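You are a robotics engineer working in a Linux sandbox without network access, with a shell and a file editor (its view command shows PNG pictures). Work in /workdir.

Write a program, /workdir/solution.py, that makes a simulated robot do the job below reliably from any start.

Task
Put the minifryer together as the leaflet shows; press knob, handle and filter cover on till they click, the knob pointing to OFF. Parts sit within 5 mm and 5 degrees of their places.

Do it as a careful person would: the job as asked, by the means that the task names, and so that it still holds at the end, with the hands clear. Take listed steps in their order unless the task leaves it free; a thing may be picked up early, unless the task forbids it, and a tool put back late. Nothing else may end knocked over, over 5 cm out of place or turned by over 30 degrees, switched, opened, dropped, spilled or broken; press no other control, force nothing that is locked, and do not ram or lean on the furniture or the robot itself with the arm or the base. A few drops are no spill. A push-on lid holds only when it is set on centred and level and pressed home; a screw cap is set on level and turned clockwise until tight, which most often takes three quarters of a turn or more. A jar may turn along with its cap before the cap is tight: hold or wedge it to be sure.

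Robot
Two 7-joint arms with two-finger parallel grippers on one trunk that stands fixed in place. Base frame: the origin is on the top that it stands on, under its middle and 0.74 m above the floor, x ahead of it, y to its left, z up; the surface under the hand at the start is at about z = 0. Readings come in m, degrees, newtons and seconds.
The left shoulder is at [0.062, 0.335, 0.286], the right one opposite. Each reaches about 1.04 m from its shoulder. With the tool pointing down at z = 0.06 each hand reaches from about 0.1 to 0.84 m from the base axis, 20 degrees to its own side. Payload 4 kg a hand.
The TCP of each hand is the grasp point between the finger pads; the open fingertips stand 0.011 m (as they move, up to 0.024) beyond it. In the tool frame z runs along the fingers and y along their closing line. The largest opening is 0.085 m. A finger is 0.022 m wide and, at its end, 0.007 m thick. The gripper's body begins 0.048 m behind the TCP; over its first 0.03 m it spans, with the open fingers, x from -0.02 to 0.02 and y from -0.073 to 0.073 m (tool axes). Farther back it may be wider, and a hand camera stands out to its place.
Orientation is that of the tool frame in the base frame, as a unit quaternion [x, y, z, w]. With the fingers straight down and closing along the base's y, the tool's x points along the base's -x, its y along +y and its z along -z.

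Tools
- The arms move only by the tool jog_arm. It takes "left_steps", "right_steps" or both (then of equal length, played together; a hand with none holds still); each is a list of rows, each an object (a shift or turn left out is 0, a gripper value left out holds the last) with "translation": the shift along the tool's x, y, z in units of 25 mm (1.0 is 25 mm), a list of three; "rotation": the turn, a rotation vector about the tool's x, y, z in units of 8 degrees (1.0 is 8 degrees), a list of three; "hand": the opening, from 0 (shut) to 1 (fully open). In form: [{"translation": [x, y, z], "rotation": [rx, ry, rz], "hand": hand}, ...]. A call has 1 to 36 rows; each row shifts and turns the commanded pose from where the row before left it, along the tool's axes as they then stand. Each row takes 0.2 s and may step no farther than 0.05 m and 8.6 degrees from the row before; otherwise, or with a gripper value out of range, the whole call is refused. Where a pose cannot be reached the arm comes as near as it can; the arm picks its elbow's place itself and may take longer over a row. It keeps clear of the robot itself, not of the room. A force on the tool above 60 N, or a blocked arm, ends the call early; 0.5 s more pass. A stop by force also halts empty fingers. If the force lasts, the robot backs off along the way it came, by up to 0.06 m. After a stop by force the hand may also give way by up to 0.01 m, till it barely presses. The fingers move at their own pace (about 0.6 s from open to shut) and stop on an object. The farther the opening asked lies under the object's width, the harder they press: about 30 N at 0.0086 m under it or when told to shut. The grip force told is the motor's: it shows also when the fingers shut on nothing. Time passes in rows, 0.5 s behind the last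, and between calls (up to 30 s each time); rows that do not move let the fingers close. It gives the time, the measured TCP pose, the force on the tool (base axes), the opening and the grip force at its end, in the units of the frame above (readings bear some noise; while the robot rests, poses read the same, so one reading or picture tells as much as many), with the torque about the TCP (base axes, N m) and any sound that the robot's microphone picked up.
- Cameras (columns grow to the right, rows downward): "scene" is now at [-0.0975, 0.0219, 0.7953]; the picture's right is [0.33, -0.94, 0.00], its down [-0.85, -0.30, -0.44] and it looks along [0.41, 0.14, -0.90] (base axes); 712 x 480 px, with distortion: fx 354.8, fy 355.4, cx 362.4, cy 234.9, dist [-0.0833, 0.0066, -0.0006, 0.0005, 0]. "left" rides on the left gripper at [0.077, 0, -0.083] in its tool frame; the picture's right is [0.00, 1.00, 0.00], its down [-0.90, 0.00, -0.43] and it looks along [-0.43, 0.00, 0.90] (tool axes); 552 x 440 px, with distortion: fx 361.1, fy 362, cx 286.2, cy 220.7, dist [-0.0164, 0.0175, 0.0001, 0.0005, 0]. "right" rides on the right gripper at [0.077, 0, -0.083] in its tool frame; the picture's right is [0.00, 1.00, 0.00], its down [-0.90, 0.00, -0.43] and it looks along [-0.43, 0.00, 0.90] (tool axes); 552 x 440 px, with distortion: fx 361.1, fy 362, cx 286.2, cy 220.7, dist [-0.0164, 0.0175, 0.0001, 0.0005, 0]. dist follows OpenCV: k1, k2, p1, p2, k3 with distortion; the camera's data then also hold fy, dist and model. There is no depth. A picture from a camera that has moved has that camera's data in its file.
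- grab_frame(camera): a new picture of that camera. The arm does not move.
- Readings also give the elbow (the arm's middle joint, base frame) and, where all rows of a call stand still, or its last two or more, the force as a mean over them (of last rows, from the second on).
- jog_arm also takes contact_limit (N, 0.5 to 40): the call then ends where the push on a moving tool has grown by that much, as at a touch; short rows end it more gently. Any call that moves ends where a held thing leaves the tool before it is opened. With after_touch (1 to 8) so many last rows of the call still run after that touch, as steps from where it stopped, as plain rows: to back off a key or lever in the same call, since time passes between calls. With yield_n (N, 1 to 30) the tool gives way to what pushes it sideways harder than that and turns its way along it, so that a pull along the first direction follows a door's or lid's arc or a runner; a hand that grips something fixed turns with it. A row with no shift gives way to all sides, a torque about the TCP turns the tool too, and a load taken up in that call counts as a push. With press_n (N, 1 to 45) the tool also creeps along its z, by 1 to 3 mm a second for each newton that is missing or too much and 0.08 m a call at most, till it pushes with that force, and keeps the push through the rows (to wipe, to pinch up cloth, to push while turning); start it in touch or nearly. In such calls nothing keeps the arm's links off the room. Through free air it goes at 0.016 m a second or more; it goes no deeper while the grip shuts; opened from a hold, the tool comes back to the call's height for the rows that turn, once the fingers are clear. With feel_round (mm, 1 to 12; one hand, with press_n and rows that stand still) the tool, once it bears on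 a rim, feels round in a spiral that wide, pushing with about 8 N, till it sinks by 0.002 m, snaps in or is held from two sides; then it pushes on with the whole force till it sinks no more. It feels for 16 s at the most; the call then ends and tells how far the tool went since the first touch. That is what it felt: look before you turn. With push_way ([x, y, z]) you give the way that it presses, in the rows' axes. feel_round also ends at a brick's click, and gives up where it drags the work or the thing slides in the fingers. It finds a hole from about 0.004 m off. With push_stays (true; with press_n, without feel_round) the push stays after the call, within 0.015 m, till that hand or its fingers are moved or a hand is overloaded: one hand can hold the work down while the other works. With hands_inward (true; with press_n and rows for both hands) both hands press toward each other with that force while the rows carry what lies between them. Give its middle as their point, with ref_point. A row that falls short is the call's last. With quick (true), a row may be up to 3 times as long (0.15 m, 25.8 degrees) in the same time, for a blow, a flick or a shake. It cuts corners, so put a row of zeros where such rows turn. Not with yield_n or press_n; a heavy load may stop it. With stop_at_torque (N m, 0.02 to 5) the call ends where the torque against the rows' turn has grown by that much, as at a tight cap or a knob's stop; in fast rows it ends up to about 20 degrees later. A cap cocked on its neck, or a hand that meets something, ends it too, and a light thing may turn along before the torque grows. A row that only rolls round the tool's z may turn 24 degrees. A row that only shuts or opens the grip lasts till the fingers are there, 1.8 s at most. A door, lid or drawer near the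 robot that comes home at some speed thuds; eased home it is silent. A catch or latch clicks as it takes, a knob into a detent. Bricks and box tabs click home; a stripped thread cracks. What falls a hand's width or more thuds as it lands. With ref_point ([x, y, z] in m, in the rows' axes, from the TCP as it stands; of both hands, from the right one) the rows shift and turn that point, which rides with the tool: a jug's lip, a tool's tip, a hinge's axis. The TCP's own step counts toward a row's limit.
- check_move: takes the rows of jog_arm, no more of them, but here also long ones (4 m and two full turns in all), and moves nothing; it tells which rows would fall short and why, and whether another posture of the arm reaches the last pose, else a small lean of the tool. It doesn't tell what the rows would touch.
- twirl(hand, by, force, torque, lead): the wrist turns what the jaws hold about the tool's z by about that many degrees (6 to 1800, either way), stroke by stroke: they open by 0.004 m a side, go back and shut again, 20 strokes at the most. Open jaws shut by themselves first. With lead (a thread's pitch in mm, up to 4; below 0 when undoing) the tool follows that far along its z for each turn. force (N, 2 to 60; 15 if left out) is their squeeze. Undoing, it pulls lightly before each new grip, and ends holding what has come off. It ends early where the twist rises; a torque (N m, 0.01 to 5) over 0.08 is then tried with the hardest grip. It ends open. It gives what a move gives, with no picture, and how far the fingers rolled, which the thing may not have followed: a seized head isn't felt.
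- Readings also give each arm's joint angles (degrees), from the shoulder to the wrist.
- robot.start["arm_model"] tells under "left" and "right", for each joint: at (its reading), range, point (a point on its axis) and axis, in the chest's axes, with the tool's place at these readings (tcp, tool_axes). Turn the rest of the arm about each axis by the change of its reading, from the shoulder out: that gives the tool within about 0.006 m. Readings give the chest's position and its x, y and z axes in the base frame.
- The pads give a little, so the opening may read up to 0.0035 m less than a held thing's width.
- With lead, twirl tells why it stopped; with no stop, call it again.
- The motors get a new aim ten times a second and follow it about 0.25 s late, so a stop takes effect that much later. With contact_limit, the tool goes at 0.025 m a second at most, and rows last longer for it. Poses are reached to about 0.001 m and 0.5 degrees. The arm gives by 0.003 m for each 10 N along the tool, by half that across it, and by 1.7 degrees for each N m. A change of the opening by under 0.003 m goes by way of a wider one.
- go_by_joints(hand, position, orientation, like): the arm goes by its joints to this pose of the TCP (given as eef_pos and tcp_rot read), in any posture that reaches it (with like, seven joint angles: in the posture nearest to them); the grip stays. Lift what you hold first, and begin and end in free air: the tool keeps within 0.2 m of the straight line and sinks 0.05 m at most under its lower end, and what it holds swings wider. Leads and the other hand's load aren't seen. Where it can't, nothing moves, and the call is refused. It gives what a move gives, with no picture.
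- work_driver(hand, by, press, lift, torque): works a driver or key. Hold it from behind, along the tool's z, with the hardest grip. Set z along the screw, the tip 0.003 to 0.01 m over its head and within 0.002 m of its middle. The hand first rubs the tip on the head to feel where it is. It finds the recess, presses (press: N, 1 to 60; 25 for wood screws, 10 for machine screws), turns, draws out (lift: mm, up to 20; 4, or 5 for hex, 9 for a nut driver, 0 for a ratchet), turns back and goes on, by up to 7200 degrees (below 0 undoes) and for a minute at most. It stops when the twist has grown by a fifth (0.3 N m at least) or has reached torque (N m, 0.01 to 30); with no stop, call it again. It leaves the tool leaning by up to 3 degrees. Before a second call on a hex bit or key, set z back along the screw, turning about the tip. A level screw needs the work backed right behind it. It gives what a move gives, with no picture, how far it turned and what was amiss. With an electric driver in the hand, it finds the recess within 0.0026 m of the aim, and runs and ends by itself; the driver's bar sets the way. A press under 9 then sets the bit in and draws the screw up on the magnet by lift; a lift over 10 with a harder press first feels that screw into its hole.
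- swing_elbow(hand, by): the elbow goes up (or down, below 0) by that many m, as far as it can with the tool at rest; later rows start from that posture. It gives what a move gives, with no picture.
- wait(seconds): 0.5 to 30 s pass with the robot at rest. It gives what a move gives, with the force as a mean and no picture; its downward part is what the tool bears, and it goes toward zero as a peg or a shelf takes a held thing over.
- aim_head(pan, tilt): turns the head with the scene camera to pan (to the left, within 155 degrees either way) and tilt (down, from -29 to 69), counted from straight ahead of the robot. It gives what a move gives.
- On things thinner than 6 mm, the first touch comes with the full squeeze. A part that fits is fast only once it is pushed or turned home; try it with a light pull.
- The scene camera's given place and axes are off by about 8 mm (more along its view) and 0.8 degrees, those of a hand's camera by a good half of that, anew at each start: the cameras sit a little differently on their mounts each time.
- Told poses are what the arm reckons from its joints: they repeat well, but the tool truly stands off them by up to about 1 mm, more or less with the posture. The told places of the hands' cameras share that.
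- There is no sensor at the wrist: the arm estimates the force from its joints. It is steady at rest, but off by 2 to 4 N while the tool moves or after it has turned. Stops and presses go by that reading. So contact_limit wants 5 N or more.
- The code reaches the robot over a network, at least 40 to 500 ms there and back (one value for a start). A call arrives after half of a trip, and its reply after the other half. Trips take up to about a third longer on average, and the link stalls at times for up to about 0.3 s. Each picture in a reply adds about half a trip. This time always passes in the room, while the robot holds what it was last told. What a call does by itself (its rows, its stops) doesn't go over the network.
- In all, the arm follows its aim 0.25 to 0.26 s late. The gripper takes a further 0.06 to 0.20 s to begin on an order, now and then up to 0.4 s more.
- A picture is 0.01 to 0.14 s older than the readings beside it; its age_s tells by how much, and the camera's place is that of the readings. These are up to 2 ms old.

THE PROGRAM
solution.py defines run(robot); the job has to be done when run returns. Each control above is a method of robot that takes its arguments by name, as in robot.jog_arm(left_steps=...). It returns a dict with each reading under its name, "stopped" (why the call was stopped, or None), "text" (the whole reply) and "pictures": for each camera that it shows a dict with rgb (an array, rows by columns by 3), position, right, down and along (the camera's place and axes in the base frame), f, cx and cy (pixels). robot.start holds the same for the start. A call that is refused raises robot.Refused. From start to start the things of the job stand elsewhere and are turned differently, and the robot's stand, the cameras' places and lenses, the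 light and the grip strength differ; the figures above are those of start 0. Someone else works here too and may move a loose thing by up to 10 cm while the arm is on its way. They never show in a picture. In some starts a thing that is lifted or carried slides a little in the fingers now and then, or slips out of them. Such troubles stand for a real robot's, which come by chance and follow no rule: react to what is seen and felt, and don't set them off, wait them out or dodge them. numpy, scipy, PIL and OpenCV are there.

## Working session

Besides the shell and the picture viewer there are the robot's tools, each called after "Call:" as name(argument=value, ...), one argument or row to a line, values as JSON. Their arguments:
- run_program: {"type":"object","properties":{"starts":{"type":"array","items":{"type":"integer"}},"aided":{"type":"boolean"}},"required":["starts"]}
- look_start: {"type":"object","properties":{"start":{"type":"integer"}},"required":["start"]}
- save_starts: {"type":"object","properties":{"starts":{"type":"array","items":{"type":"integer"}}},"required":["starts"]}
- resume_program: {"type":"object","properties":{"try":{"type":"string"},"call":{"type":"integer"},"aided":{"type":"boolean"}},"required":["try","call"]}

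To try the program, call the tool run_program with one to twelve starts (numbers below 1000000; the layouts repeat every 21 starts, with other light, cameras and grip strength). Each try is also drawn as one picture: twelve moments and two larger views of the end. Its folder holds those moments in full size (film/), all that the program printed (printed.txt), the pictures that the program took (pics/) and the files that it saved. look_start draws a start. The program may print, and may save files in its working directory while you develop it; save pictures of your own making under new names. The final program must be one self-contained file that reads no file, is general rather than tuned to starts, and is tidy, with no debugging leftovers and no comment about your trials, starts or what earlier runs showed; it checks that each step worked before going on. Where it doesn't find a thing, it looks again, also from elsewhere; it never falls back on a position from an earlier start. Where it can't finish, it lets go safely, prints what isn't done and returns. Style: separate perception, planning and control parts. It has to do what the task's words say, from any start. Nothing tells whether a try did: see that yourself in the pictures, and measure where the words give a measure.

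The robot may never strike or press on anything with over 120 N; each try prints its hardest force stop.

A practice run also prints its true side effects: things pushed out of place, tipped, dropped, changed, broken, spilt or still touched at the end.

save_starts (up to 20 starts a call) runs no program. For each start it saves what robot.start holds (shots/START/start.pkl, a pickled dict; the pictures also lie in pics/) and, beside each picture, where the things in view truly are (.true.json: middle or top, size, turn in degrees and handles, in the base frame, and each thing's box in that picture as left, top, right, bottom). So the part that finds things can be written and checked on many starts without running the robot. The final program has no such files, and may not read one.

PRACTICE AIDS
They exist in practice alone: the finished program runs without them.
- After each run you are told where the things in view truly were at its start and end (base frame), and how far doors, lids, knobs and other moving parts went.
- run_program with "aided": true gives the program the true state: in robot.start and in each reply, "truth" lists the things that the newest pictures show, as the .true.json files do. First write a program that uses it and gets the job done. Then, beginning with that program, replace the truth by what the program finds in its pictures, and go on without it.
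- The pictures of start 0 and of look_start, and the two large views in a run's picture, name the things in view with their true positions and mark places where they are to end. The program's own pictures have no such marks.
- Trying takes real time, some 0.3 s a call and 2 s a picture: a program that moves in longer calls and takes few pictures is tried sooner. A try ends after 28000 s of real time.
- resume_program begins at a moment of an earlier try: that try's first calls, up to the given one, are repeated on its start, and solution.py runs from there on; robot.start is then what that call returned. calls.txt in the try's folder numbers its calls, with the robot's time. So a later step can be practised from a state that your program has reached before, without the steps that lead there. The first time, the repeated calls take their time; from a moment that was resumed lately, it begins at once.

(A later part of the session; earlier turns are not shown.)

```bash
cd /workdir; grep -E "track_fryer|locate_fryer|DONE|STOP|SETBACK" runs/027_start95/log.txt | sed -E 's/STOP stopped in //; s/\((left|right) hand\): the force.*//; s/jog_arm//; s/track_fryer housing/F/; s/ \| [-0-9. ]*\)/)/' | cut -c8-130 | awk '!(/\/0\.[01] /)' | awk '$0!=p; {p=$0}' | sed -n '8,62p'
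```

```text
  v26 F True 0.77/0.4 0.77/0.4 (-0.0 -0.1 0.0) err(0.8 2.4 0.1 yaw 0.1 tilt 1.9/0)
  v27 F True 0.75/0.3 0.75/0.3 (-0.2 0.2 -0.2) err(0.9 2.5 -0.1 yaw -0.0 tilt 1.9/0)
    #100 r  {'contact_limit': 8} z 165.2 w 45.9 F [1.5, 2.7, -3.1] G 40.9  row 27 
  v30 F True 0.66/1.5 0.66/1.5 (0.2 -0.2 -0.0) err(0.7 2.4 -0.1 yaw 0.1 tilt 1.8/0)
  v30 F True 0.67/1.4 0.67/1.4 (0.2 0.0 0.1) err(0.8 2.4 0.0 yaw 0.1 tilt 1.7/0)
DONE control head (1.6 0.3 1.3) TRUE(-2 1 -0 yaw 0 tilt 1)
  v35 F True 0.54/0.7 0.53/0.7 0.36/0.7 (0.2 -0.8 1.0) err(0.2 1.6 1.0 yaw 0.0 tilt 2.1/0)
  v36 F True 0.58/0.7 0.58/0.7 (0.0 0.2 0.0) err(0.5 1.5 1.0 yaw 0.2 tilt 2.3/0)
  v37 F True 0.59/0.7 0.59/0.7 (-0.4 -0.3 -0.1) err(0.2 1.8 0.9 yaw 0.2 tilt 2.3/0)
    #141 l  {'contact_limit': 8} z 211.8 w 11.9 F [-1.6, 0.2, 1.2] G 40.4 HEARD snap row 6 
  v40 F True 0.63/2.4 0.63/2.4 (-0.1 0.6 0.6) err(0.6 1.9 1.4 yaw 0.2 tilt 2.3/0)
  v40 F True 0.64/2.3 0.64/2.3 (-0.1 -0.1 -0.1) err(0.5 1.9 1.4 yaw 0.2 tilt 2.3/0)
DONE knob (3.4 -1.0 1.1) TRUE(-1 -1 2 yaw 1 tilt 1)
  v45 F True 0.46/0.4 0.46/0.4 0.39/0.3 (-1.2 -0.5 -0.0) err(-0.2 3.2 1.4 yaw 0.2 tilt 2.3/0)
  v46 F True 0.56/0.4 0.56/0.4 (1.0 -0.6 -0.4) err(-0.7 2.1 0.9 yaw 0.0 tilt 2.3/0)
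  v47 F True 0.44/0.4 0.47/0.3 0.47/0.3 (-0.8 0.9 0.6) err(0.2 3.0 1.6 yaw -0.0 tilt 2.3/0)
  v48 F True 0.56/0.3 0.56/0.3 (0.8 -0.8 -0.1) err(-0.5 2.1 1.5 yaw -0.1 tilt 2.3/0)
    #182 l  {'contact_limit': 8} z 147.2 w 22.1 F [-1.8, -1.0, -1.1] G 40.7  row 26 
  v51 F True 0.69/2.1 0.69/2.1 (-0.1 0.1 -0.6) err(-0.3 2.2 0.9 yaw -0.0 tilt 2.3/0)
  v51 F True 0.69/2.1 0.69/2.1 (0.0 -0.0 -0.1) err(-0.4 2.2 0.8 yaw -0.0 tilt 2.3/0)
DONE basket (2.9 -0.9 0.0) TRUE(-2 -1 -1 yaw 0 tilt 0)
  v56 F True 0.57/0.3 0.57/0.3 (-0.6 0.8 -0.1) err(0.2 3.0 0.7 yaw 0.1 tilt 2.2/0)
  v57 F True 0.48/0.2 (0.0 0.0 0.0) err(0.2 3.0 0.7 yaw 0.1 tilt 2.2/0)
    #221 l  {'contact_limit': 8} z 166.0 w 25.8 F [-0.3, -0.2, 0.5] G 40.6  row 5 
  v59 F True 0.47/0.2 (0.0 0.0 0.0) err(0.2 3.0 0.7 yaw 0.1 tilt 2.2/0)
  v60 F True 0.45/0.2 (0.0 0.0 0.0) err(0.2 3.0 0.7 yaw 0.1 tilt 2.2/0)
    #234 l  {'contact_limit': 8} z 165.8 w 25.8 F [0.9, 0.5, 0.9] G 40.6  row 5 
  v62 F True 0.37/0.2 (0.0 0.0 0.0) err(0.2 3.0 0.7 yaw 0.1 tilt 2.2/0)
  v63 F True 0.39/0.2 (0.0 0.0 0.0) err(0.2 3.0 0.7 yaw 0.1 tilt 2.2/0)
    #247 l  {'contact_limit': 8} z 165.7 w 25.8 F [-1.0, 0.3, 1.1] G 41.5  row 5 
SETBACK the handle would not go home
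    #254 l  {'contact_limit': 8} z 27.7 w 25.8 F [0.1, 0.0, 0.6] G 40.4  row 13 
  v66 F True 0.54/0.6 0.54/0.6 0.41/0.6 (0.0 -0.0 0.3) err(0.2 2.8 1.0 yaw 0.1 tilt 2.3/0)
  v71 F True 0.50/0.3 0.50/0.3 0.34/0.3 (0.2 -1.1 -0.1) err(-1.0 2.5 0.9 yaw 0.2 tilt 2.3/0)
  v72 F True 0.62/0.3 0.62/0.3 (0.4 -0.0 0.0) err(-0.9 2.1 0.9 yaw -0.1 tilt 2.3/0)
  v73 F True 0.71/0.3 0.71/0.3 (0.2 0.1 -0.2) err(-0.9 2.0 0.7 yaw -0.1 tilt 2.2/0)
  v74 F True 0.78/0.3 0.78/0.3 (0.2 0.3 0.0) err(-0.7 1.8 0.7 yaw -0.0 tilt 2.2/0)
    #293 l  {'contact_limit': 8} z 154.8 w 25.8 F [0.2, 1.8, 1.5] G 40.3 HEARD snap row 7 
  v77 F True 0.64/1.5 0.64/1.5 (-0.5 0.5 0.1) err(-0.1 2.3 0.8 yaw 0.1 tilt 2.2/0)
  v77 F True 0.68/1.4 0.68/1.4 (-0.1 -0.4 0.1) err(-0.5 2.3 0.9 yaw -0.0 tilt 2.3/0)
DONE handle (0.7 1.1 -0.2) TRUE(-3 2 1 yaw -1 tilt 0)
    #333 r  {'contact_limit': 8} z 175.2 w 16.0 F [-1.2, 1.6, -4.4] G 40.6  row 7 
  v87 F True 0.73/1.1 0.73/1.1 (0.0 1.6 -0.2) err(1.4 3.0 0.7 yaw -0.1 tilt 1.8/0)
  v87 F True 0.74/1.1 0.74/1.1 (0.3 -0.2 0.1) err(1.4 2.8 0.7 yaw -0.1 tilt 1.7/0)
DONE lid (5.1 -1.8 3.8) TRUE(0 -1 5 yaw 0 tilt 3)
    #372 l  {'contact_limit': 8} z 176.8 w 16.0 F [1.1, 0.6, -3.0] G 40.9  row 7 
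  v97 F True 0.75/1.0 0.75/1.0 (0.9 -0.9 0.8) err(0.6 1.8 1.5 yaw 0.1 tilt 1.7/0)
  v97 F True 0.73/1.0 0.73/1.0 (0.2 -0.1 0.1) err(0.5 1.6 1.6 yaw 0.1 tilt 1.7/0)
DONE lid (-0.1 0.5 -1.0) TRUE(-2 1 0 yaw 0 tilt 0)
  v102 F True 0.86/0.4 0.86/0.4 (-0.2 0.6 -0.5) err(1.1 1.9 1.1 yaw 0.2 tilt 1.7/0)
  v103 F True 0.84/0.6 0.84/0.6 (0.0 -0.4 -0.3) err(0.9 1.8 0.8 yaw 0.2 tilt 1.7/0)
  v104 F True 0.84/0.4 0.84/0.4 (0.2 -0.1 0.2) err(0.8 1.7 0.9 yaw 0.3 tilt 1.7/0)
    #412 r  {'contact_limit': 8} z 173.3 w 57.1 F [-0.8, -0.8, 1.6] G 40.8  row 4 
  v107 F True 0.74/1.9 0.74/1.9 (-0.1 0.5 -0.2) err(1.2 2.1 0.8 yaw -0.1 tilt 1.5/0)
  v107 F True 0.77/2.0 0.77/2.0 (-0.1 0.0 -0.0) err(1.2 2.2 0.7 yaw -0.2 tilt 1.5/0)
```

```bash
cd /workdir && wc -l src/*.py && ls runs | tail -8
```

```text
   122 src/00_geometry.py
   181 src/10_shape.py
   147 src/11_parts.py
    48 src/12_gripper.py
   108 src/13_table.py
   169 src/20_view.py
    75 src/21_fit.py
    45 src/22_calibrate.py
    80 src/23_find.py
   192 src/24_scene.py
    54 src/30_arm.py
   228 src/31_plan.py
    69 src/32_righting.py
   129 src/40_hand.py
    44 src/41_crew.py
   209 src/42_transfer.py
   170 src/43_job.py
  2070 total
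026_start89
026_start90
026_start91
026_start92
026_start93
026_start94
027_start94
027_start95
```

```bash
cd /workdir && cat src/21_fit.py src/22_calibrate.py src/24_scene.py
```

```text
@dataclass
class Fit:
    frame: np.ndarray
    score: float  # the share of the expected edges that were found
    cover: float  # how much of the shape was in sight, counted in whole views

    @property
    def evidence(self):
        return self.score * min(1.0, self.cover / 0.6)

    @property
    def proof(self):
        """The score, as far as two views bear it out."""
        return self.score * min(1.0, self.cover / 1.7)


WIDE = ((16, 6.0), (10, 3.0), (5, 1.5), (3, 0.9), (3, 0.7))  # search reach and tolerance, in pixels
CLOSE = WIDE[1:]
FINE = WIDE[2:]


def prior(shifts, turns, about=np.eye(4)):
    """The stiffness that lets a pose be off by so many mm along, and degrees round, the axes of about."""
    axes = about[:3, :3].T
    carry = np.block([[axes, np.cross(about[:3, 3], axes)], [np.zeros((3, 3)), axes]])
    carry /= np.r_[np.multiply(shifts, MM), np.radians(turns)][:, None]
    return carry.T @ carry


def upright_prior(across, height, tilt, yaw):
    return prior((across, across, height), (tilt, tilt, yaw))


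def traces_of(shape, frame, views, others):
    some = apply(frame, shape.edges["point"][::5])
    traces = [Trace(view, shape, frame, others) for view in views if view.sees(some).any()]
    return [trace for trace in traces if len(trace.index)]


def judge(shape, frame, views, others=()):
    found, whole = [], 1
    for trace in traces_of(shape, frame, views, others):
        places, qualities = trace.search(3)
        found.extend((qualities * np.exp(-0.5 * (places / trace.slack[:, None]) ** 2)).max(axis=1))
        whole = max(whole, trace.unhidden)
    return Fit(frame, float(np.sum(found)) / (len(found) + 5), len(found) / whole)


def fit_edges(shape, guess, views, stiffness, others=(), schedule=CLOSE):
    """Moves a shape from the guess till its edges lie on those of the views."""
    frame = guess
    for reach, blur in schedule:
        traces = traces_of(shape, frame, views, others)
        if not traces:
            break
        jacobian = np.concatenate([trace.jacobian for trace in traces])
        weight = np.concatenate([trace.weight for trace in traces]) / max(blur, 1.0) ** 2
        places, qualities = (np.concatenate(found) for found in zip(*(trace.search(reach) for trace in traces)))
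        away, step = step_between(guess, frame), np.zeros(6)
        for tolerance in blur * np.linspace(1.3, 0.9, 6):
            offsets, trust = match(places, qualities, jacobian @ step, tolerance)
            weighted = jacobian.T * trust * weight
            step = np.linalg.solve(weighted @ jacobian + stiffness, weighted @ offsets - stiffness @ away)
        frame = frame @ nudge(step)
    return judge(shape, frame, views, others)


def best_of(fits):
    return max(fits, key=lambda fit: fit.evidence, default=Fit(np.eye(4), 0, 0))


def best_fit(shape, guesses, *arguments):
    return best_of(fit_edges(shape, guess, *arguments) for guess in guesses)


MOUNT_PRIOR = upright_prior(6, 6, 0.7, 0.7)
ARM_PRIOR = upright_prior(0.35, 0.35, 0.03, 0.03)  # how far the told pose of a single picture is off


def calibrate(views, things, mounts, schedule=CLOSE):
    """Fits the cameras' mount errors and the poses of things, given as (shape, pose, prior), to the views.

    Returns the new poses and mount errors.
    """
    hands = list(mounts)
    priors = [MOUNT_PRIOR] * len(hands) + [ARM_PRIOR] * len(views) + [thing[2] for thing in things]
    stiffness = block_diag(*priors)
    state = np.zeros((len(priors), 6))
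    mount_errors, view_errors, steps = np.split(state, [len(hands), len(hands) + len(views)])
    mount_errors[:] = list(mounts.values())
    for reach, blur in schedule:
        placed = [(shape, frame @ nudge(step)) for (shape, frame, _), step in zip(things, steps)]
        terms = []
        for v, view in enumerate(views):
            hand = hands.index(view.hand)
            view.correct(nudge(mount_errors[hand] + view_errors[v]))
            for t, (shape, frame) in enumerate(placed):
                trace = Trace(view, shape, frame, placed[:t] + placed[t + 1:])
                if len(trace.index) >= 10:
                    local = inverse(view.pose) @ frame
                    push = trace.jacobian[:, :3] @ local[:3, :3].T
                    camera = -np.c_[push, np.cross(apply(local, trace.points), push)]
                    blocks = np.array([hand, len(hands) + v, len(hands) + len(views) + t])
                    columns = (6 * blocks[:, None] + np.arange(6)).ravel()
                    terms.append((columns, np.c_[camera, camera, trace.jacobian], trace.weight, trace.search(reach)))
        change = np.zeros(state.size)
        for tolerance in blur * np.linspace(1.3, 0.9, 6):
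            normal, pull = stiffness.copy(), -stiffness @ state.ravel()
            for columns, jacobian, weight, found in terms:
                offsets, trust = match(*found, jacobian @ change[columns], tolerance)
                weighted = jacobian.T * trust * weight / max(blur, 1.0) ** 2
                normal[np.ix_(columns, columns)] += weighted @ jacobian
                pull[columns] += weighted @ offsets
            change = np.linalg.solve(normal, pull)
        state += change.reshape(-1, 6)
    for view, error in zip(views, view_errors):
        view.correct(nudge(mount_errors[hands.index(view.hand)] + error))
    return [frame @ nudge(step) for (_, frame, _), step in zip(things, steps)], dict(zip(hands, mount_errors))


AROUND = np.array([(0, 0), (4, 4), (-4, 4), (-4, -4), (4, -4)])  # first guesses, in mm from where a thing should be


def nearest_twin(part, frame, like):
    return min((frame @ turn(Z, twin) for twin in part.twins), key=lambda twin: gap(twin, like)[1])


class Scene:
    """Where things stand, as far as the pictures have told."""

    def __init__(self, shoulders):
        self.stand = stand_shape(list(shoulders.values()))
        self.mounts = {side: np.zeros(6) for side in shoulders}
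        self.places = {}
        self.fryer = [HOUSING]  # the parts that are together
        self.boards = []
        self.bounds = np.zeros((2, 3))  # of all the places where parts were seen

    def others(self, *parts):
        things = [(other.shape, place) for other, place in self.places.items() if other not in parts]
        return things + [(self.stand, np.eye(4))]

    def seat(self, part):
        """Where the part belongs, given where its host stands."""
        return level(self.places[part.host] @ part.seat)

    def home(self, part):
        """Where the part belongs, given where the housing stands."""
        return level(self.places[HOUSING]) if part is HOUSING else self.home(part.host) @ part.seat

    def misfit(self, part, seat):
        """The step from the seat to where the part is."""
        return step_between(seat, nearest_twin(part, self.places[part], seat))

    def seated(self, part):
        limits = np.r_[np.array([10, 10, 3]) * MM, np.radians([3.5, 3.5, 10])]
        return np.all(np.abs(self.misfit(part, self.seat(part))) < limits)

    def astray(self, part):
        """How far the middle of a seated part is from its home, with a degree counted as a millimetre."""
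        misfit, middle = self.misfit(part, self.home(part)), part.shape.bounds.mean(axis=0)
        return max(np.linalg.norm((apply(nudge(misfit), middle) - middle)[:2]), abs(np.degrees(misfit[5])) * MM)

    def support(self, part, frame, margin=0.0):
        """The height of the surface under a part, or None if the part lies across the edge of a board."""
        footprint = part.shape.bounds[None] + np.outer((-1, 1), (margin, margin, 0.05))
        for board, place in self.boards:
            if separation(footprint, level(frame), board.boxes, place) < 0:
                overhang = np.abs(extent(footprint, inverse(place) @ level(frame))) - board.bounds[1]
                return BOARD_THICKNESS if overhang[:, :2].max() < 0 else None
        return 0.0

    def settled(self, part, frame):
        """The pose at which a part seen at frame can rest, and the prior that keeps it resting."""
        height = self.support(part, frame, -1 * MM)
        if height is None or abs(frame[2, 3] - height) > 4 * MM or tilt_of(frame) > 15:
            return frame, upright_prior(5, 5, 5, 5)
        return shift(z=height - frame[2, 3]) @ level(frame), upright_prior(5, 0.3, 0.2, 5)

    def survey(self, views):
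        """Calibrates the hands' cameras, and finds the parts and the boards that they may lie on."""
        marks = []
        for part in PLAINEST_FIRST[:2]:
            fit = max((find(part.shape, [view], []) for view in views), key=lambda f: f.score * f.cover)
            if fit.evidence > part.threshold:
                marks.append((part.shape, fit.frame, upright_prior(10, 10, 5, 5)))
        _, self.mounts = calibrate(views, marks, self.mounts, WIDE[:1] + WIDE)
        self.places, self.boards = {}, []
        for part in PLAINEST_FIRST:
            self.locate(part, views)
        for board in board_shape(330), board_shape(300):
            fit = find(board, views, self.others() + self.boards, upright_prior(4, 4, 0.1, 3))
            if fit.evidence > 0.58:
                self.boards.append((board, shift(z=-fit.frame[2, 3]) @ level(fit.frame)))
        marks = [(part.shape, *self.settled(part, place)) for part, place in self.places.items()]
        places, self.mounts = calibrate(views, marks, self.mounts, FINE)
        self.places = dict(zip(self.places, places))

    def locate(self, part, views):
        """Looks for a part that stands on the table."""
        others = self.others(part)
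        fit = orient(part.shape, find(part.shape, views, others).frame, views, others, part.lookalike)
        if fit.evidence > part.threshold:
            self.accept(part, fit, views)

    def find_fallen(self, part, views):
        """Fits of a part that may lie anyhow and anywhere, the best first."""
        others, seat = self.others(part), self.seat(part)
        floors = [TABLE] + [apply(place, other.floor * Z) + np.outer((-0.09, 0.09), X + Y)
                            for other, place in self.places.items() if other.floor]
        fits = [fit for rest in ((0, 0), *part.rests) for floor in floors
                for fit in candidates(part.shape, views, others, upright_prior(5, 5, 12, 12), rest, floor)]
        guesses = [seat @ shift(x * MM, y * MM, z) for x, y in AROUND for z in (0, part.entry)]
        fits.append(best_fit(part.shape, guesses, views, upright_prior(4, 4, 5, 5), others))
        fits.sort(key=lambda fit: -fit.proof)
        fits += [orient(part.shape, fit.frame, views, others, part.lookalike, roll)
                 for fit in fits[:2] for roll in (range(0, 360, 90) if part.rests else (0,))]
        return sorted(fits, key=lambda fit: -(fit.proof > part.threshold) - fit.evidence - 0.01 * fit.frame[2, 2])

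    def accept(self, part, fit, views):
        """Enters a part that was found."""
        if self.boards:
            guess, stiffness = self.settled(part, fit.frame)
            resting = fit_edges(part.shape, guess, views, stiffness, self.others(part))
            fit = resting if resting.score > fit.score - 0.06 else fit
        self.places[part] = fit.frame
        low, high = extent(part.shape.boxes, fit.frame)
        self.bounds = np.minimum(self.bounds[0], low), np.maximum(self.bounds[1], high)

    def track(self, part, views, stiffness=upright_prior(1.5, 0.5, 0.7, 3)):
        """Refines the place of a part; tells whether it still stands there."""
        fit = fit_edges(part.shape, self.places[part], views, stiffness, self.others(part))
        if fit.cover < 0.1:
            return True
        if fit.score < 0.85 * part.threshold:
            return False
        self.places[part] = fit.frame
        return True

    def body(self, parts):
        """The shape of parts that move as one, in the frame of the first."""
        frame = self.places[parts[0]]
        return merge([(part.shape, nearest_twin(part, self.places[part], frame)) for part in parts], frame)

    def put(self, parts, frame):
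        first = self.places[parts[0]]
        self.places.update({part: frame @ nudge(step_between(first, self.places[part])) for part in parts})

    def track_fryer(self, views, follow=True):
        """Follows the parts that are together as one body; tells whether they are about where they were."""
        whole, frame, others = self.body(self.fryer), self.places[HOUSING], self.others(*self.fryer)
        fit = fit_edges(whole, frame, views, upright_prior(1, 0.3, 0.1, 0.5), others, FINE)
        if fit.cover < 0.2:
            return True
        guesses = [frame @ shift(x * MM, y * MM) for x, y in AROUND[:1 if fit.score > 0.55 else None] * 2]
        moved = best_fit(whole, guesses, views, upright_prior(4, 0.3, 0.1, 2), others)
        fit = moved if moved.score > fit.score + 0.06 / min(fit.cover, 1) else fit
        if follow and fit.score > 0.33:
            self.put(self.fryer, fit.frame)
        return fit.score > 0.33

    def locate_fryer(self, views):
        """Looks for the parts that are together anywhere in the views; tells whether they were found."""
        whole, others = self.body(self.fryer), self.others(*self.fryer)
        fit = orient(whole, find(whole, views, others, upright_prior(4, 4, 1, 4)).frame, views, others, 90)
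        if fit.evidence > 0.4:
            self.put(self.fryer, fit.frame)
        return fit.evidence > 0.4

    def track_seated(self, parts, views):
        """Sees where parts that move as one have come to lie near their seat; tells whether they were seen."""
        whole, left, others = self.body(parts), self.places[parts[0]], self.others(*parts)
        seat = nearest_twin(parts[0], self.seat(parts[0]), left)
        fit = best_fit(whole, [seat @ shift(x * MM, y * MM) for x, y in AROUND], views, upright_prior(3, 0.3, 0.1, 2), others)
        askew = best_fit(whole, [left, fit.frame, seat @ shift(z=7 * MM)], views, upright_prior(4, 6, 6, 4), others)
        fit = askew if askew.score > fit.score + 0.06 else fit
        self.put(parts, fit.frame)
        return fit.score > 0.7 * parts[0].threshold

    def inspect(self, part, views):
        """Sees how a part sits that has just been put on the fryer; tells whether both were seen."""
        parts = [part]
        if part is HANDLE:
            parts.insert(0, BASKET)
            self.places[BASKET] = level(self.places[HANDLE]) @ inverse(HANDLE.seat)
        for _ in range(2):
            seen = self.track_fryer(views)
            if parts[0].host is not HOUSING:
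                self.track(part.host, views)
            seen &= self.track_seated(parts, views)
        return seen

    def track_held(self, part, held, view):
        """The pose in the tool frame of a part in the fingers, which was last at held; None if it is not seen."""
        pads = shift(z=fingertip(view.opening) - 8 * MM)
        view, fingers = view.unmasked()
        others, about = self.others(part) + [fingers], inverse(held) @ pads
        best = fit_edges(part.shape, view.tool @ held, [view], prior((1, 1, 0.3), (0.7, 1, 1), about), others, FINE)
        slides = [(0, 0, 0)]
        if best.score < part.threshold:
            slides = itertools.product((0, -7, 7), (0, 7), (0, -10, 10))
        for x, z, swing in slides:
            guess = view.tool @ pads @ shift(x * MM, 0, z * MM) @ turn(Y, swing) @ inverse(about)
            fit = fit_edges(part.shape, guess, [view], prior((4, 1.5, 4), (3, 6, 3), about), others, WIDE)
            if fit.score - 0.04 > best.score:
                best = replace(fit, score=fit.score - 0.04)
        if best.score < 0.6 * part.threshold:
            return None
        self.places[part] = best.frame
        return inverse(view.tool) @ best.frame
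```

```bash
cd /workdir && cat src/40_hand.py src/41_crew.py src/42_transfer.py
```

```text
# ======================================================================
# Control
# ======================================================================

MOST_ROWS = 36
FREE_PACE, CARRY_PACE, GENTLE_PACE, TOUCH_PACE = 0.04, 0.025, 0.01, 0.004  # metres a row
TOUCH = 8  # newtons


class Setback(Exception):
    """Something did not go as planned; the step may be tried again."""


class Moved(Setback):
    """A thing is no longer where it was seen."""


class DeadEnd(Exception):
    """The job cannot be finished."""


class Hand:
    """One arm with its gripper and its camera."""

    def __init__(self, robot, side):
        self.robot, self.side, self.reply = robot, side, robot.start
        chest = pose(np.array(robot.start["chest axes"]).T, robot.start["chest position"])
        self.arm = Arm(robot.start["arm_model"][side], chest)
        self.bias = np.zeros(3)  # from the told place of the tool to the one that its camera is told by
        self.mount_error = np.eye(4)  # of its camera
        self.clicked = False

    def call(self, control, **arguments):
        try:
            self.reply = getattr(self.robot, control)(**arguments)
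        except self.robot.Refused as refusal:
            raise Setback(f"the {self.side} arm refused: {refusal}") from refusal
        self.clicked |= any(sound in str(self.reply.get("heard")) for sound in ("snap", "click"))
        return self.reply["stopped"]

    def jog(self, rows, **options):
        return self.call("jog_arm", **{f"{self.side}_steps": rows}, **options)

    @property
    def tool(self):
        axes = Rotation.from_quat(self.reply[f"{self.side}_tcp_rot"]).as_matrix()
        return pose(axes, self.reply[f"{self.side}_eef_pos"] + self.bias)

    @property
    def width(self):
        return float(np.clip(self.reply[f"{self.side}_width"], 0, FULL_OPENING))

    def picture(self):
        self.call("wait", seconds=0.5)
        view = View(self.robot.grab_frame(camera=self.side)["pictures"][self.side], self.side, self.width)
        view.correct(self.mount_error)
        self.bias = self.bias + view.tool[:3, 3] - self.tool[:3, 3]
        return view

    def picture_from(self, tool):
        self.travel(tool)
        return self.picture()

    def follow(self, goals, pace, **options):
        """Moves the tool along straight lines through the goals; returns why it was stopped, or None."""
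        poses = [self.tool]
        for goal in goals:
            start, (distance, angle) = poses[-1], gap(poses[-1], goal)
            count = int(max(distance / pace, angle / min(280 * pace, 8))) + 1
            poses += [start @ nudge(step_between(start, goal) * (i + 1) / count) for i in range(count)]
        steps = [step_between(a, b) for a, b in zip(poses, poses[1:])]
        rows = [{"translation": (step[:3] / 0.025).tolist(), "rotation": (np.degrees(step[3:]) / 8).tolist()}
                for step in steps]
        for first in range(0, len(rows), MOST_ROWS):
            stopped = self.jog(rows[first:first + MOST_ROWS], **options)
            if stopped:
                return stopped
        return None

    def move(self, *goals, pace=FREE_PACE):
        """Moves through free air, and checks that the tool arrived."""
        for _ in range(2):
            stopped = self.follow(goals, pace)
            if stopped:
                raise Setback(f"the {self.side} arm was stopped: {stopped}")
            distance, angle = gap(self.tool, goals[-1])
            if distance < 3 * MM and angle < 1.5:
                return
            if distance > 0.03:
                break
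            goals = goals[-1:]
        raise Setback(f"the {self.side} arm fell short of its goal by {distance / MM:.0f} mm and {angle:.0f} degrees")

    def feel_to(self, *goals, limit=TOUCH):
        """Moves slowly through the goals; tells whether it ended early at a touch."""
        return bool(self.follow(goals, TOUCH_PACE, contact_limit=limit))

    def travel(self, goal):
        """Brings the hand from one pose high in the air to another, if need be by way of a third."""
        if max(gap(self.tool, goal) / np.array([0.005, 2])) < 1:
            return
        for x, z in ((0.4, 0.15), (0.5, 0.1), (0.3, 0.25), (0.4, 0.2)):
            if self.swing_to(goal):
                return
            halfway = shift(*self.arm.shoulder + (x, 0, z)) @ turn(Y, 180)
            if not self.swing_to(halfway):
                self.move(raised(self.tool, halfway[2, 3]), halfway)
        raise Setback(f"the {self.side} arm finds no way")

    def swing_to(self, goal):
        """Goes by the joints, and ends with the elbow upright; tells whether the arm found a way."""
        try:
            stopped = self.call("go_by_joints", hand=self.side, position=goal[:3, 3].tolist(),
                                orientation=Rotation.from_matrix(goal[:3, :3]).as_quat().tolist(),
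                                like=self.arm.solve([goal])[0][0].tolist())
        except Setback:
            return False
        if stopped:
            raise Setback(f"the {self.side} arm was stopped: {stopped}")
        return True

    def open(self, width):
        self.jog([{"hand": min(width / FULL_OPENING, 1.0)}, {}, {}])

    def press(self, force, **options):
        """Pushes straight down with the force."""
        self.jog([{}] * 8, press_n=force, push_way=(-self.tool[2, :3]).tolist(), **options)


# Poses from which the left hand sees the table (x, y, z, yaw, lean); the right hand's are mirrored.
LOOKOUTS = ((0.36, 0.30, 0.42, 80, 15), (0.48, 0.32, 0.40, 125, 15), (0.36, 0.25, 0.42, 180, -10),
            (0.33, 0.15, 0.42, -90, 0), (0.40, 0.10, 0.40, 30, -5))
DETOURS = ((0, 0, 0, 0, 0), (-0.06, 0, -0.02, 25, 0), (-0.02, -0.04, 0.03, -25, 0))  # added to them, to look again
REST = (0.33, 0.33, 0.76, 180, -50)


def station(side, x, y, z, yaw, lean):
    mirror = 1 if side == "left" else -1
    return shift(x, mirror * y, z) @ turn(Z, mirror * yaw) @ turn(Y, 180 - lean)


class Crew:
    """Both hands. One works at a time, while the other rests out of its way."""

    def __init__(self, robot):
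        self.hands = {side: Hand(robot, side) for side in ("left", "right")}
        self.arms = {side: hand.arm for side, hand in self.hands.items()}
        self.hand = self.hands["right"]

    def use(self, side):
        if side != self.hand.side:
            self.rest(self.hand)
            self.hand = self.hands[side]
        if self.hand.width < FULL_OPENING - 2 * MM:
            self.hand.open(FULL_OPENING)
        return self.hand

    @staticmethod
    def rest(hand):
        hand.travel(station(hand.side, *REST))

    def tours(self):
        """Yields sets of views of the whole table, each from other places."""
        for detour in DETOURS:
            views = []
            for side in self.hands:
                hand = self.use(side)
                for lookout in LOOKOUTS:
                    with suppress(Setback):
                        views.append(hand.picture_from(station(side, *np.add(lookout, detour))))
            yield views


LET_GO_HEIGHT = 12 * MM  # over its seat, up to which a part that does not click may be let go
ROOM_IN_PAN = 60.5 * MM, 67.3 * MM  # for the shut fingertips, from its middle along x and y


class Transfer:
    """One hand's work on one part, from the approach to the release."""

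    def __init__(self, hand, planner, plan):
        self.hand, self.planner, self.plan = hand, planner, plan
        self.scene, self.part, self.grip = planner.scene, planner.part, plan.grip
        self.opening = self.grip.width + 2 * self.grip.play
        self.held = None  # the part's pose in the tool frame, while it is in the fingers
        self.origin = None  # the part's pose before it was lifted

    def tool_for(self, place):
        return place @ inverse(self.held)

    def height_over(self, seat):
        return (inverse(seat) @ self.hand.tool @ self.held)[2, 3]

    def check_grip(self):
        if abs(self.hand.width - self.grip.width) > 5 * MM:
            raise Setback(f"the {self.part.name} is not in the fingers")

    def watch(self):
        """Takes a picture and sees how the part lies in the fingers."""
        view = self.hand.picture()
        self.check_grip()
        held = self.scene.track_held(self.part, self.held, view)
        if held is None:
            raise Setback(f"the {self.part.name} is not seen in the fingers")
        self.held = held
        return view

    def sight(self):
        """Takes a picture of the part before the fingers; returns the tool pose that takes it."""
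        if not self.scene.track(self.part, [self.hand.picture()]):
            raise Moved(f"the {self.part.name} is not where it was")
        return self.scene.places[self.part] @ self.grip.take

    def take(self):
        hand, planner, back = self.hand, self.planner, shift(z=-STAND_OFF)
        hand.travel(planner.perch(hand.side, self.scene.places[self.part] @ self.grip.take @ back))
        take = self.sight()
        hand.move(planner.overhead(take @ back))
        hand.open(self.opening)
        hand.move(take @ back, pace=CARRY_PACE)
        take = self.sight()
        if hand.feel_to(take @ shift(z=-0.8 * STAND_OFF), take) and gap(hand.tool, take)[0] > 2.5 * MM:
            raise Setback(f"the fingers met something on their way to the {self.part.name}")
        take = self.sight()
        if gap(hand.tool, take)[0] > 4 * MM:
            hand.feel_to(take)
        hand.open(0)
        miss = step_between(hand.tool, take)
        self.held = shift(miss[0], 0, miss[2]) @ inverse(self.grip.take)
        self.check_grip()

    def lift(self):
        hand, planner, hold = self.hand, self.planner, self.grip.hold
        self.origin = hand.tool @ self.held
        self.held = inverse(hold) @ self.grip.take @ self.held
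        hand.move(*planner.lowered(hand.side, [planner.lifted(hand.tool, hold)], hold), pace=GENTLE_PACE)
        self.watch()

    def carry(self, goal):
        hand, planner, hold = self.hand, self.planner, inverse(self.held)
        ends, tools = [planner.lifted(tool, hold) for tool in (hand.tool, goal @ hold)], None
        if max(tilt_of(tool @ self.held) for tool in ends) < 30:
            tools = planner.route(hand.side, *ends, hold, self.grip.width)[1]
        way = planner.lowered(hand.side, tools, hold) if tools else planner.swing(hand.side, *ends, hold)
        hand.move(*way, pace=GENTLE_PACE if self.part.rolls else CARRY_PACE)

    def take_over(self, giver):
        """Takes hold of the part that the other hand holds out."""
        hand = self.hand
        hand.travel(self.scene.places[self.part] @ self.grip.take @ shift(z=-PASSING_ROOM))
        giver.watch()
        place = self.scene.places[self.part]
        hand.move(place @ self.grip.take @ shift(z=-0.05), pace=CARRY_PACE)
        if hand.feel_to(place @ self.grip.take):
            raise Setback(f"the fingers met something on their way to the {self.part.name}")
        hand.open(0)
        self.check_grip()
        self.held, self.origin = inverse(hand.tool) @ place, self.plan.goal

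    def stand_back(self):
        """Leaves the part to the other hand."""
        self.held = None
        self.hand.open(FULL_OPENING)
        self.hand.follow([self.hand.tool @ shift(z=-PASSING_ROOM)], CARRY_PACE)
        Crew.rest(self.hand)

    def lay_down(self, goal):
        self.carry(goal)
        self.hand.move(self.tool_for(shift(z=0.04) @ goal), pace=CARRY_PACE)
        self.hand.feel_to(self.tool_for(shift(z=-0.01) @ goal))

    def watch_seat(self):
        """Takes a picture that shows the part and its host; returns the seat."""
        scene, part, view = self.scene, self.part, self.watch()
        if not scene.track_fryer([view], follow=part is not PAN):  # the pan hides too much of the housing
            raise Moved("the fryer is not where it was")
        if part.host is not HOUSING:
            scene.track(part.host, [view], upright_prior(1, 0.2, 0.2, 0.5))
        return nearest_twin(part, scene.seat(part), self.plan.goal)

    def aim(self):
        """Holds the part just over the mouth of its seat, correcting by pictures; returns the seat."""
        for clearance in (0.025, 0.005, 0.004, 0.004):
            seat = self.watch_seat()
            tool = self.tool_for(seat @ shift(0, -self.part.shy, self.part.entry + clearance))
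            miss = np.linalg.norm((tool - self.hand.tool)[:2, 3])
            self.hand.move(raised(tool, self.hand.tool[2, 3]), tool, pace=GENTLE_PACE)
            if clearance < 0.005 and miss < 1 * MM:
                break
        return seat

    def insert(self):
        """Lowers the part onto its seat, and presses it home if it has to click."""
        hand, part = self.hand, self.part
        self.carry(self.plan.goal @ shift(y=-part.shy))
        for attempt in range(3):
            seat, hand.clicked = self.aim(), False
            if part is PAN:
                self.lower_pan(seat)
            else:
                hand.feel_to(*(self.tool_for(seat @ shift(z=z)) for z in (part.entry + 0.004, -0.005)))
            if part.clicks:
                self.press_home(seat)
            elif attempt and part is not PAN and self.height_over(seat) > LET_GO_HEIGHT:
                hand.press(10, feel_round=4)
            if hand.clicked if part.clicks else self.height_over(seat) < LET_GO_HEIGHT:
                self.origin = None
                if part.drop:  # the fingertips bear on the host, and would drag it along as they open
                    hand.move(shift(z=1.2 * MM) @ hand.tool)
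                return
            hand.move(shift(z=part.entry + 0.025 - self.height_over(seat)) @ hand.tool, pace=GENTLE_PACE)
        raise Setback(f"the {part.name} would not go home")

    def press_home(self, seat):
        if not self.hand.clicked and self.height_over(seat) < self.part.entry / 2:
            self.hand.press(20)
        if not self.hand.clicked:
            self.hand.press(22, feel_round=4)
        if self.hand.clicked and self.part is HANDLE:
            self.slide()

    def lower_pan(self, seat):
        """Inside the housing the hand comes upright, so that its outer finger passes the housing's wall."""
        hand, grip, hanging = self.hand, self.grip, self.held
        halfway = self.tool_for(seat @ shift(z=0.037))
        if hand.feel_to(halfway):
            return
        out = np.sign(grip.leave[0, 3])
        slid = np.subtract(*(apply(held, RIM * (out, 1, 1)) for held in (hanging, inverse(grip.hold))))
        self.held = shift(slid[0], 0, slid[2]) @ inverse(grip.leave)
        way = [self.tool_for(seat @ shift(out * x * MM, 0, z * MM)) for x, z in ((3, 37), (3, 15), (-0.5, 5), (-0.5, -2))]
        hand.move(way[0], pace=GENTLE_PACE)
        if hand.feel_to(*way[1:], limit=12) and self.height_over(seat) > LET_GO_HEIGHT:
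            self.held = hanging
            hand.move(way[0], halfway, pace=GENTLE_PACE)

    def slide(self):
        """Shifts the part, which rests on its host, to its home."""
        place = level(self.hand.tool @ self.held)
        home = nearest_twin(self.part, self.scene.home(self.part), place)
        self.hand.feel_to(shift(z=place[2, 3] - home[2, 3] + 0.5 * MM) @ home @ inverse(place) @ self.hand.tool)

    def centre_pan(self):
        """Pushes the pan to the middle of the housing, from inside and with the shut fingertips."""
        hand, place, seat = self.hand, self.scene.places[PAN], self.plan.goal
        middle = place @ pinch((0, 0, 88), 90 * np.sign(-self.grip.leave[1, 0]), 0, 0)
        hand.travel(self.planner.perch(hand.side, middle))
        hand.move(self.planner.overhead(middle))
        hand.open(0)
        if not hand.feel_to(shift(z=0.02) @ middle, middle):
            for axis, room, miss in zip(place[:3, :2].T, ROOM_IN_PAN, step_between(place, seat)):
                if abs(miss) > 1.2 * MM:
                    hand.move(shift(*axis * np.sign(miss) * (room - 6 * MM)) @ middle, pace=CARRY_PACE)
                    hand.feel_to(shift(*axis * (np.sign(miss) * room + miss)) @ middle)
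                    hand.move(middle, pace=CARRY_PACE)
        hand.move(self.planner.overhead(middle), pace=CARRY_PACE)
        hand.open(FULL_OPENING)

    def release(self):
        hand = self.hand
        if self.held is not None:
            self.scene.places[self.part], self.held = hand.tool @ self.held, None
            hand.open(max(self.opening, hand.width + 10 * MM))
        away = hand.tool @ shift(z=-STAND_OFF * (hand.tool[2, 3] < self.planner.clear_height))
        hand.move(away, self.planner.overhead(away), pace=CARRY_PACE)
        hand.open(FULL_OPENING)

    def rise(self):
        self.hand.move(self.planner.perch(self.hand.side, self.hand.tool))

    def put_back(self):
        """Lays the part down, if it is still in the fingers: where it was taken, or else right below."""
        hand = self.hand
        if self.held is not None and self.origin is not None and hand.width > 3 * MM:
            try:
                hand.follow([self.planner.lifted(hand.tool, inverse(self.held))], GENTLE_PACE)
                self.lay_down(self.origin)
            except Setback:
                lowest = extent(self.part.shape.boxes, hand.tool @ self.held)[0][2]
                hand.feel_to(shift(z=-lowest * (hand.width > 3 * MM)) @ hand.tool)
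```

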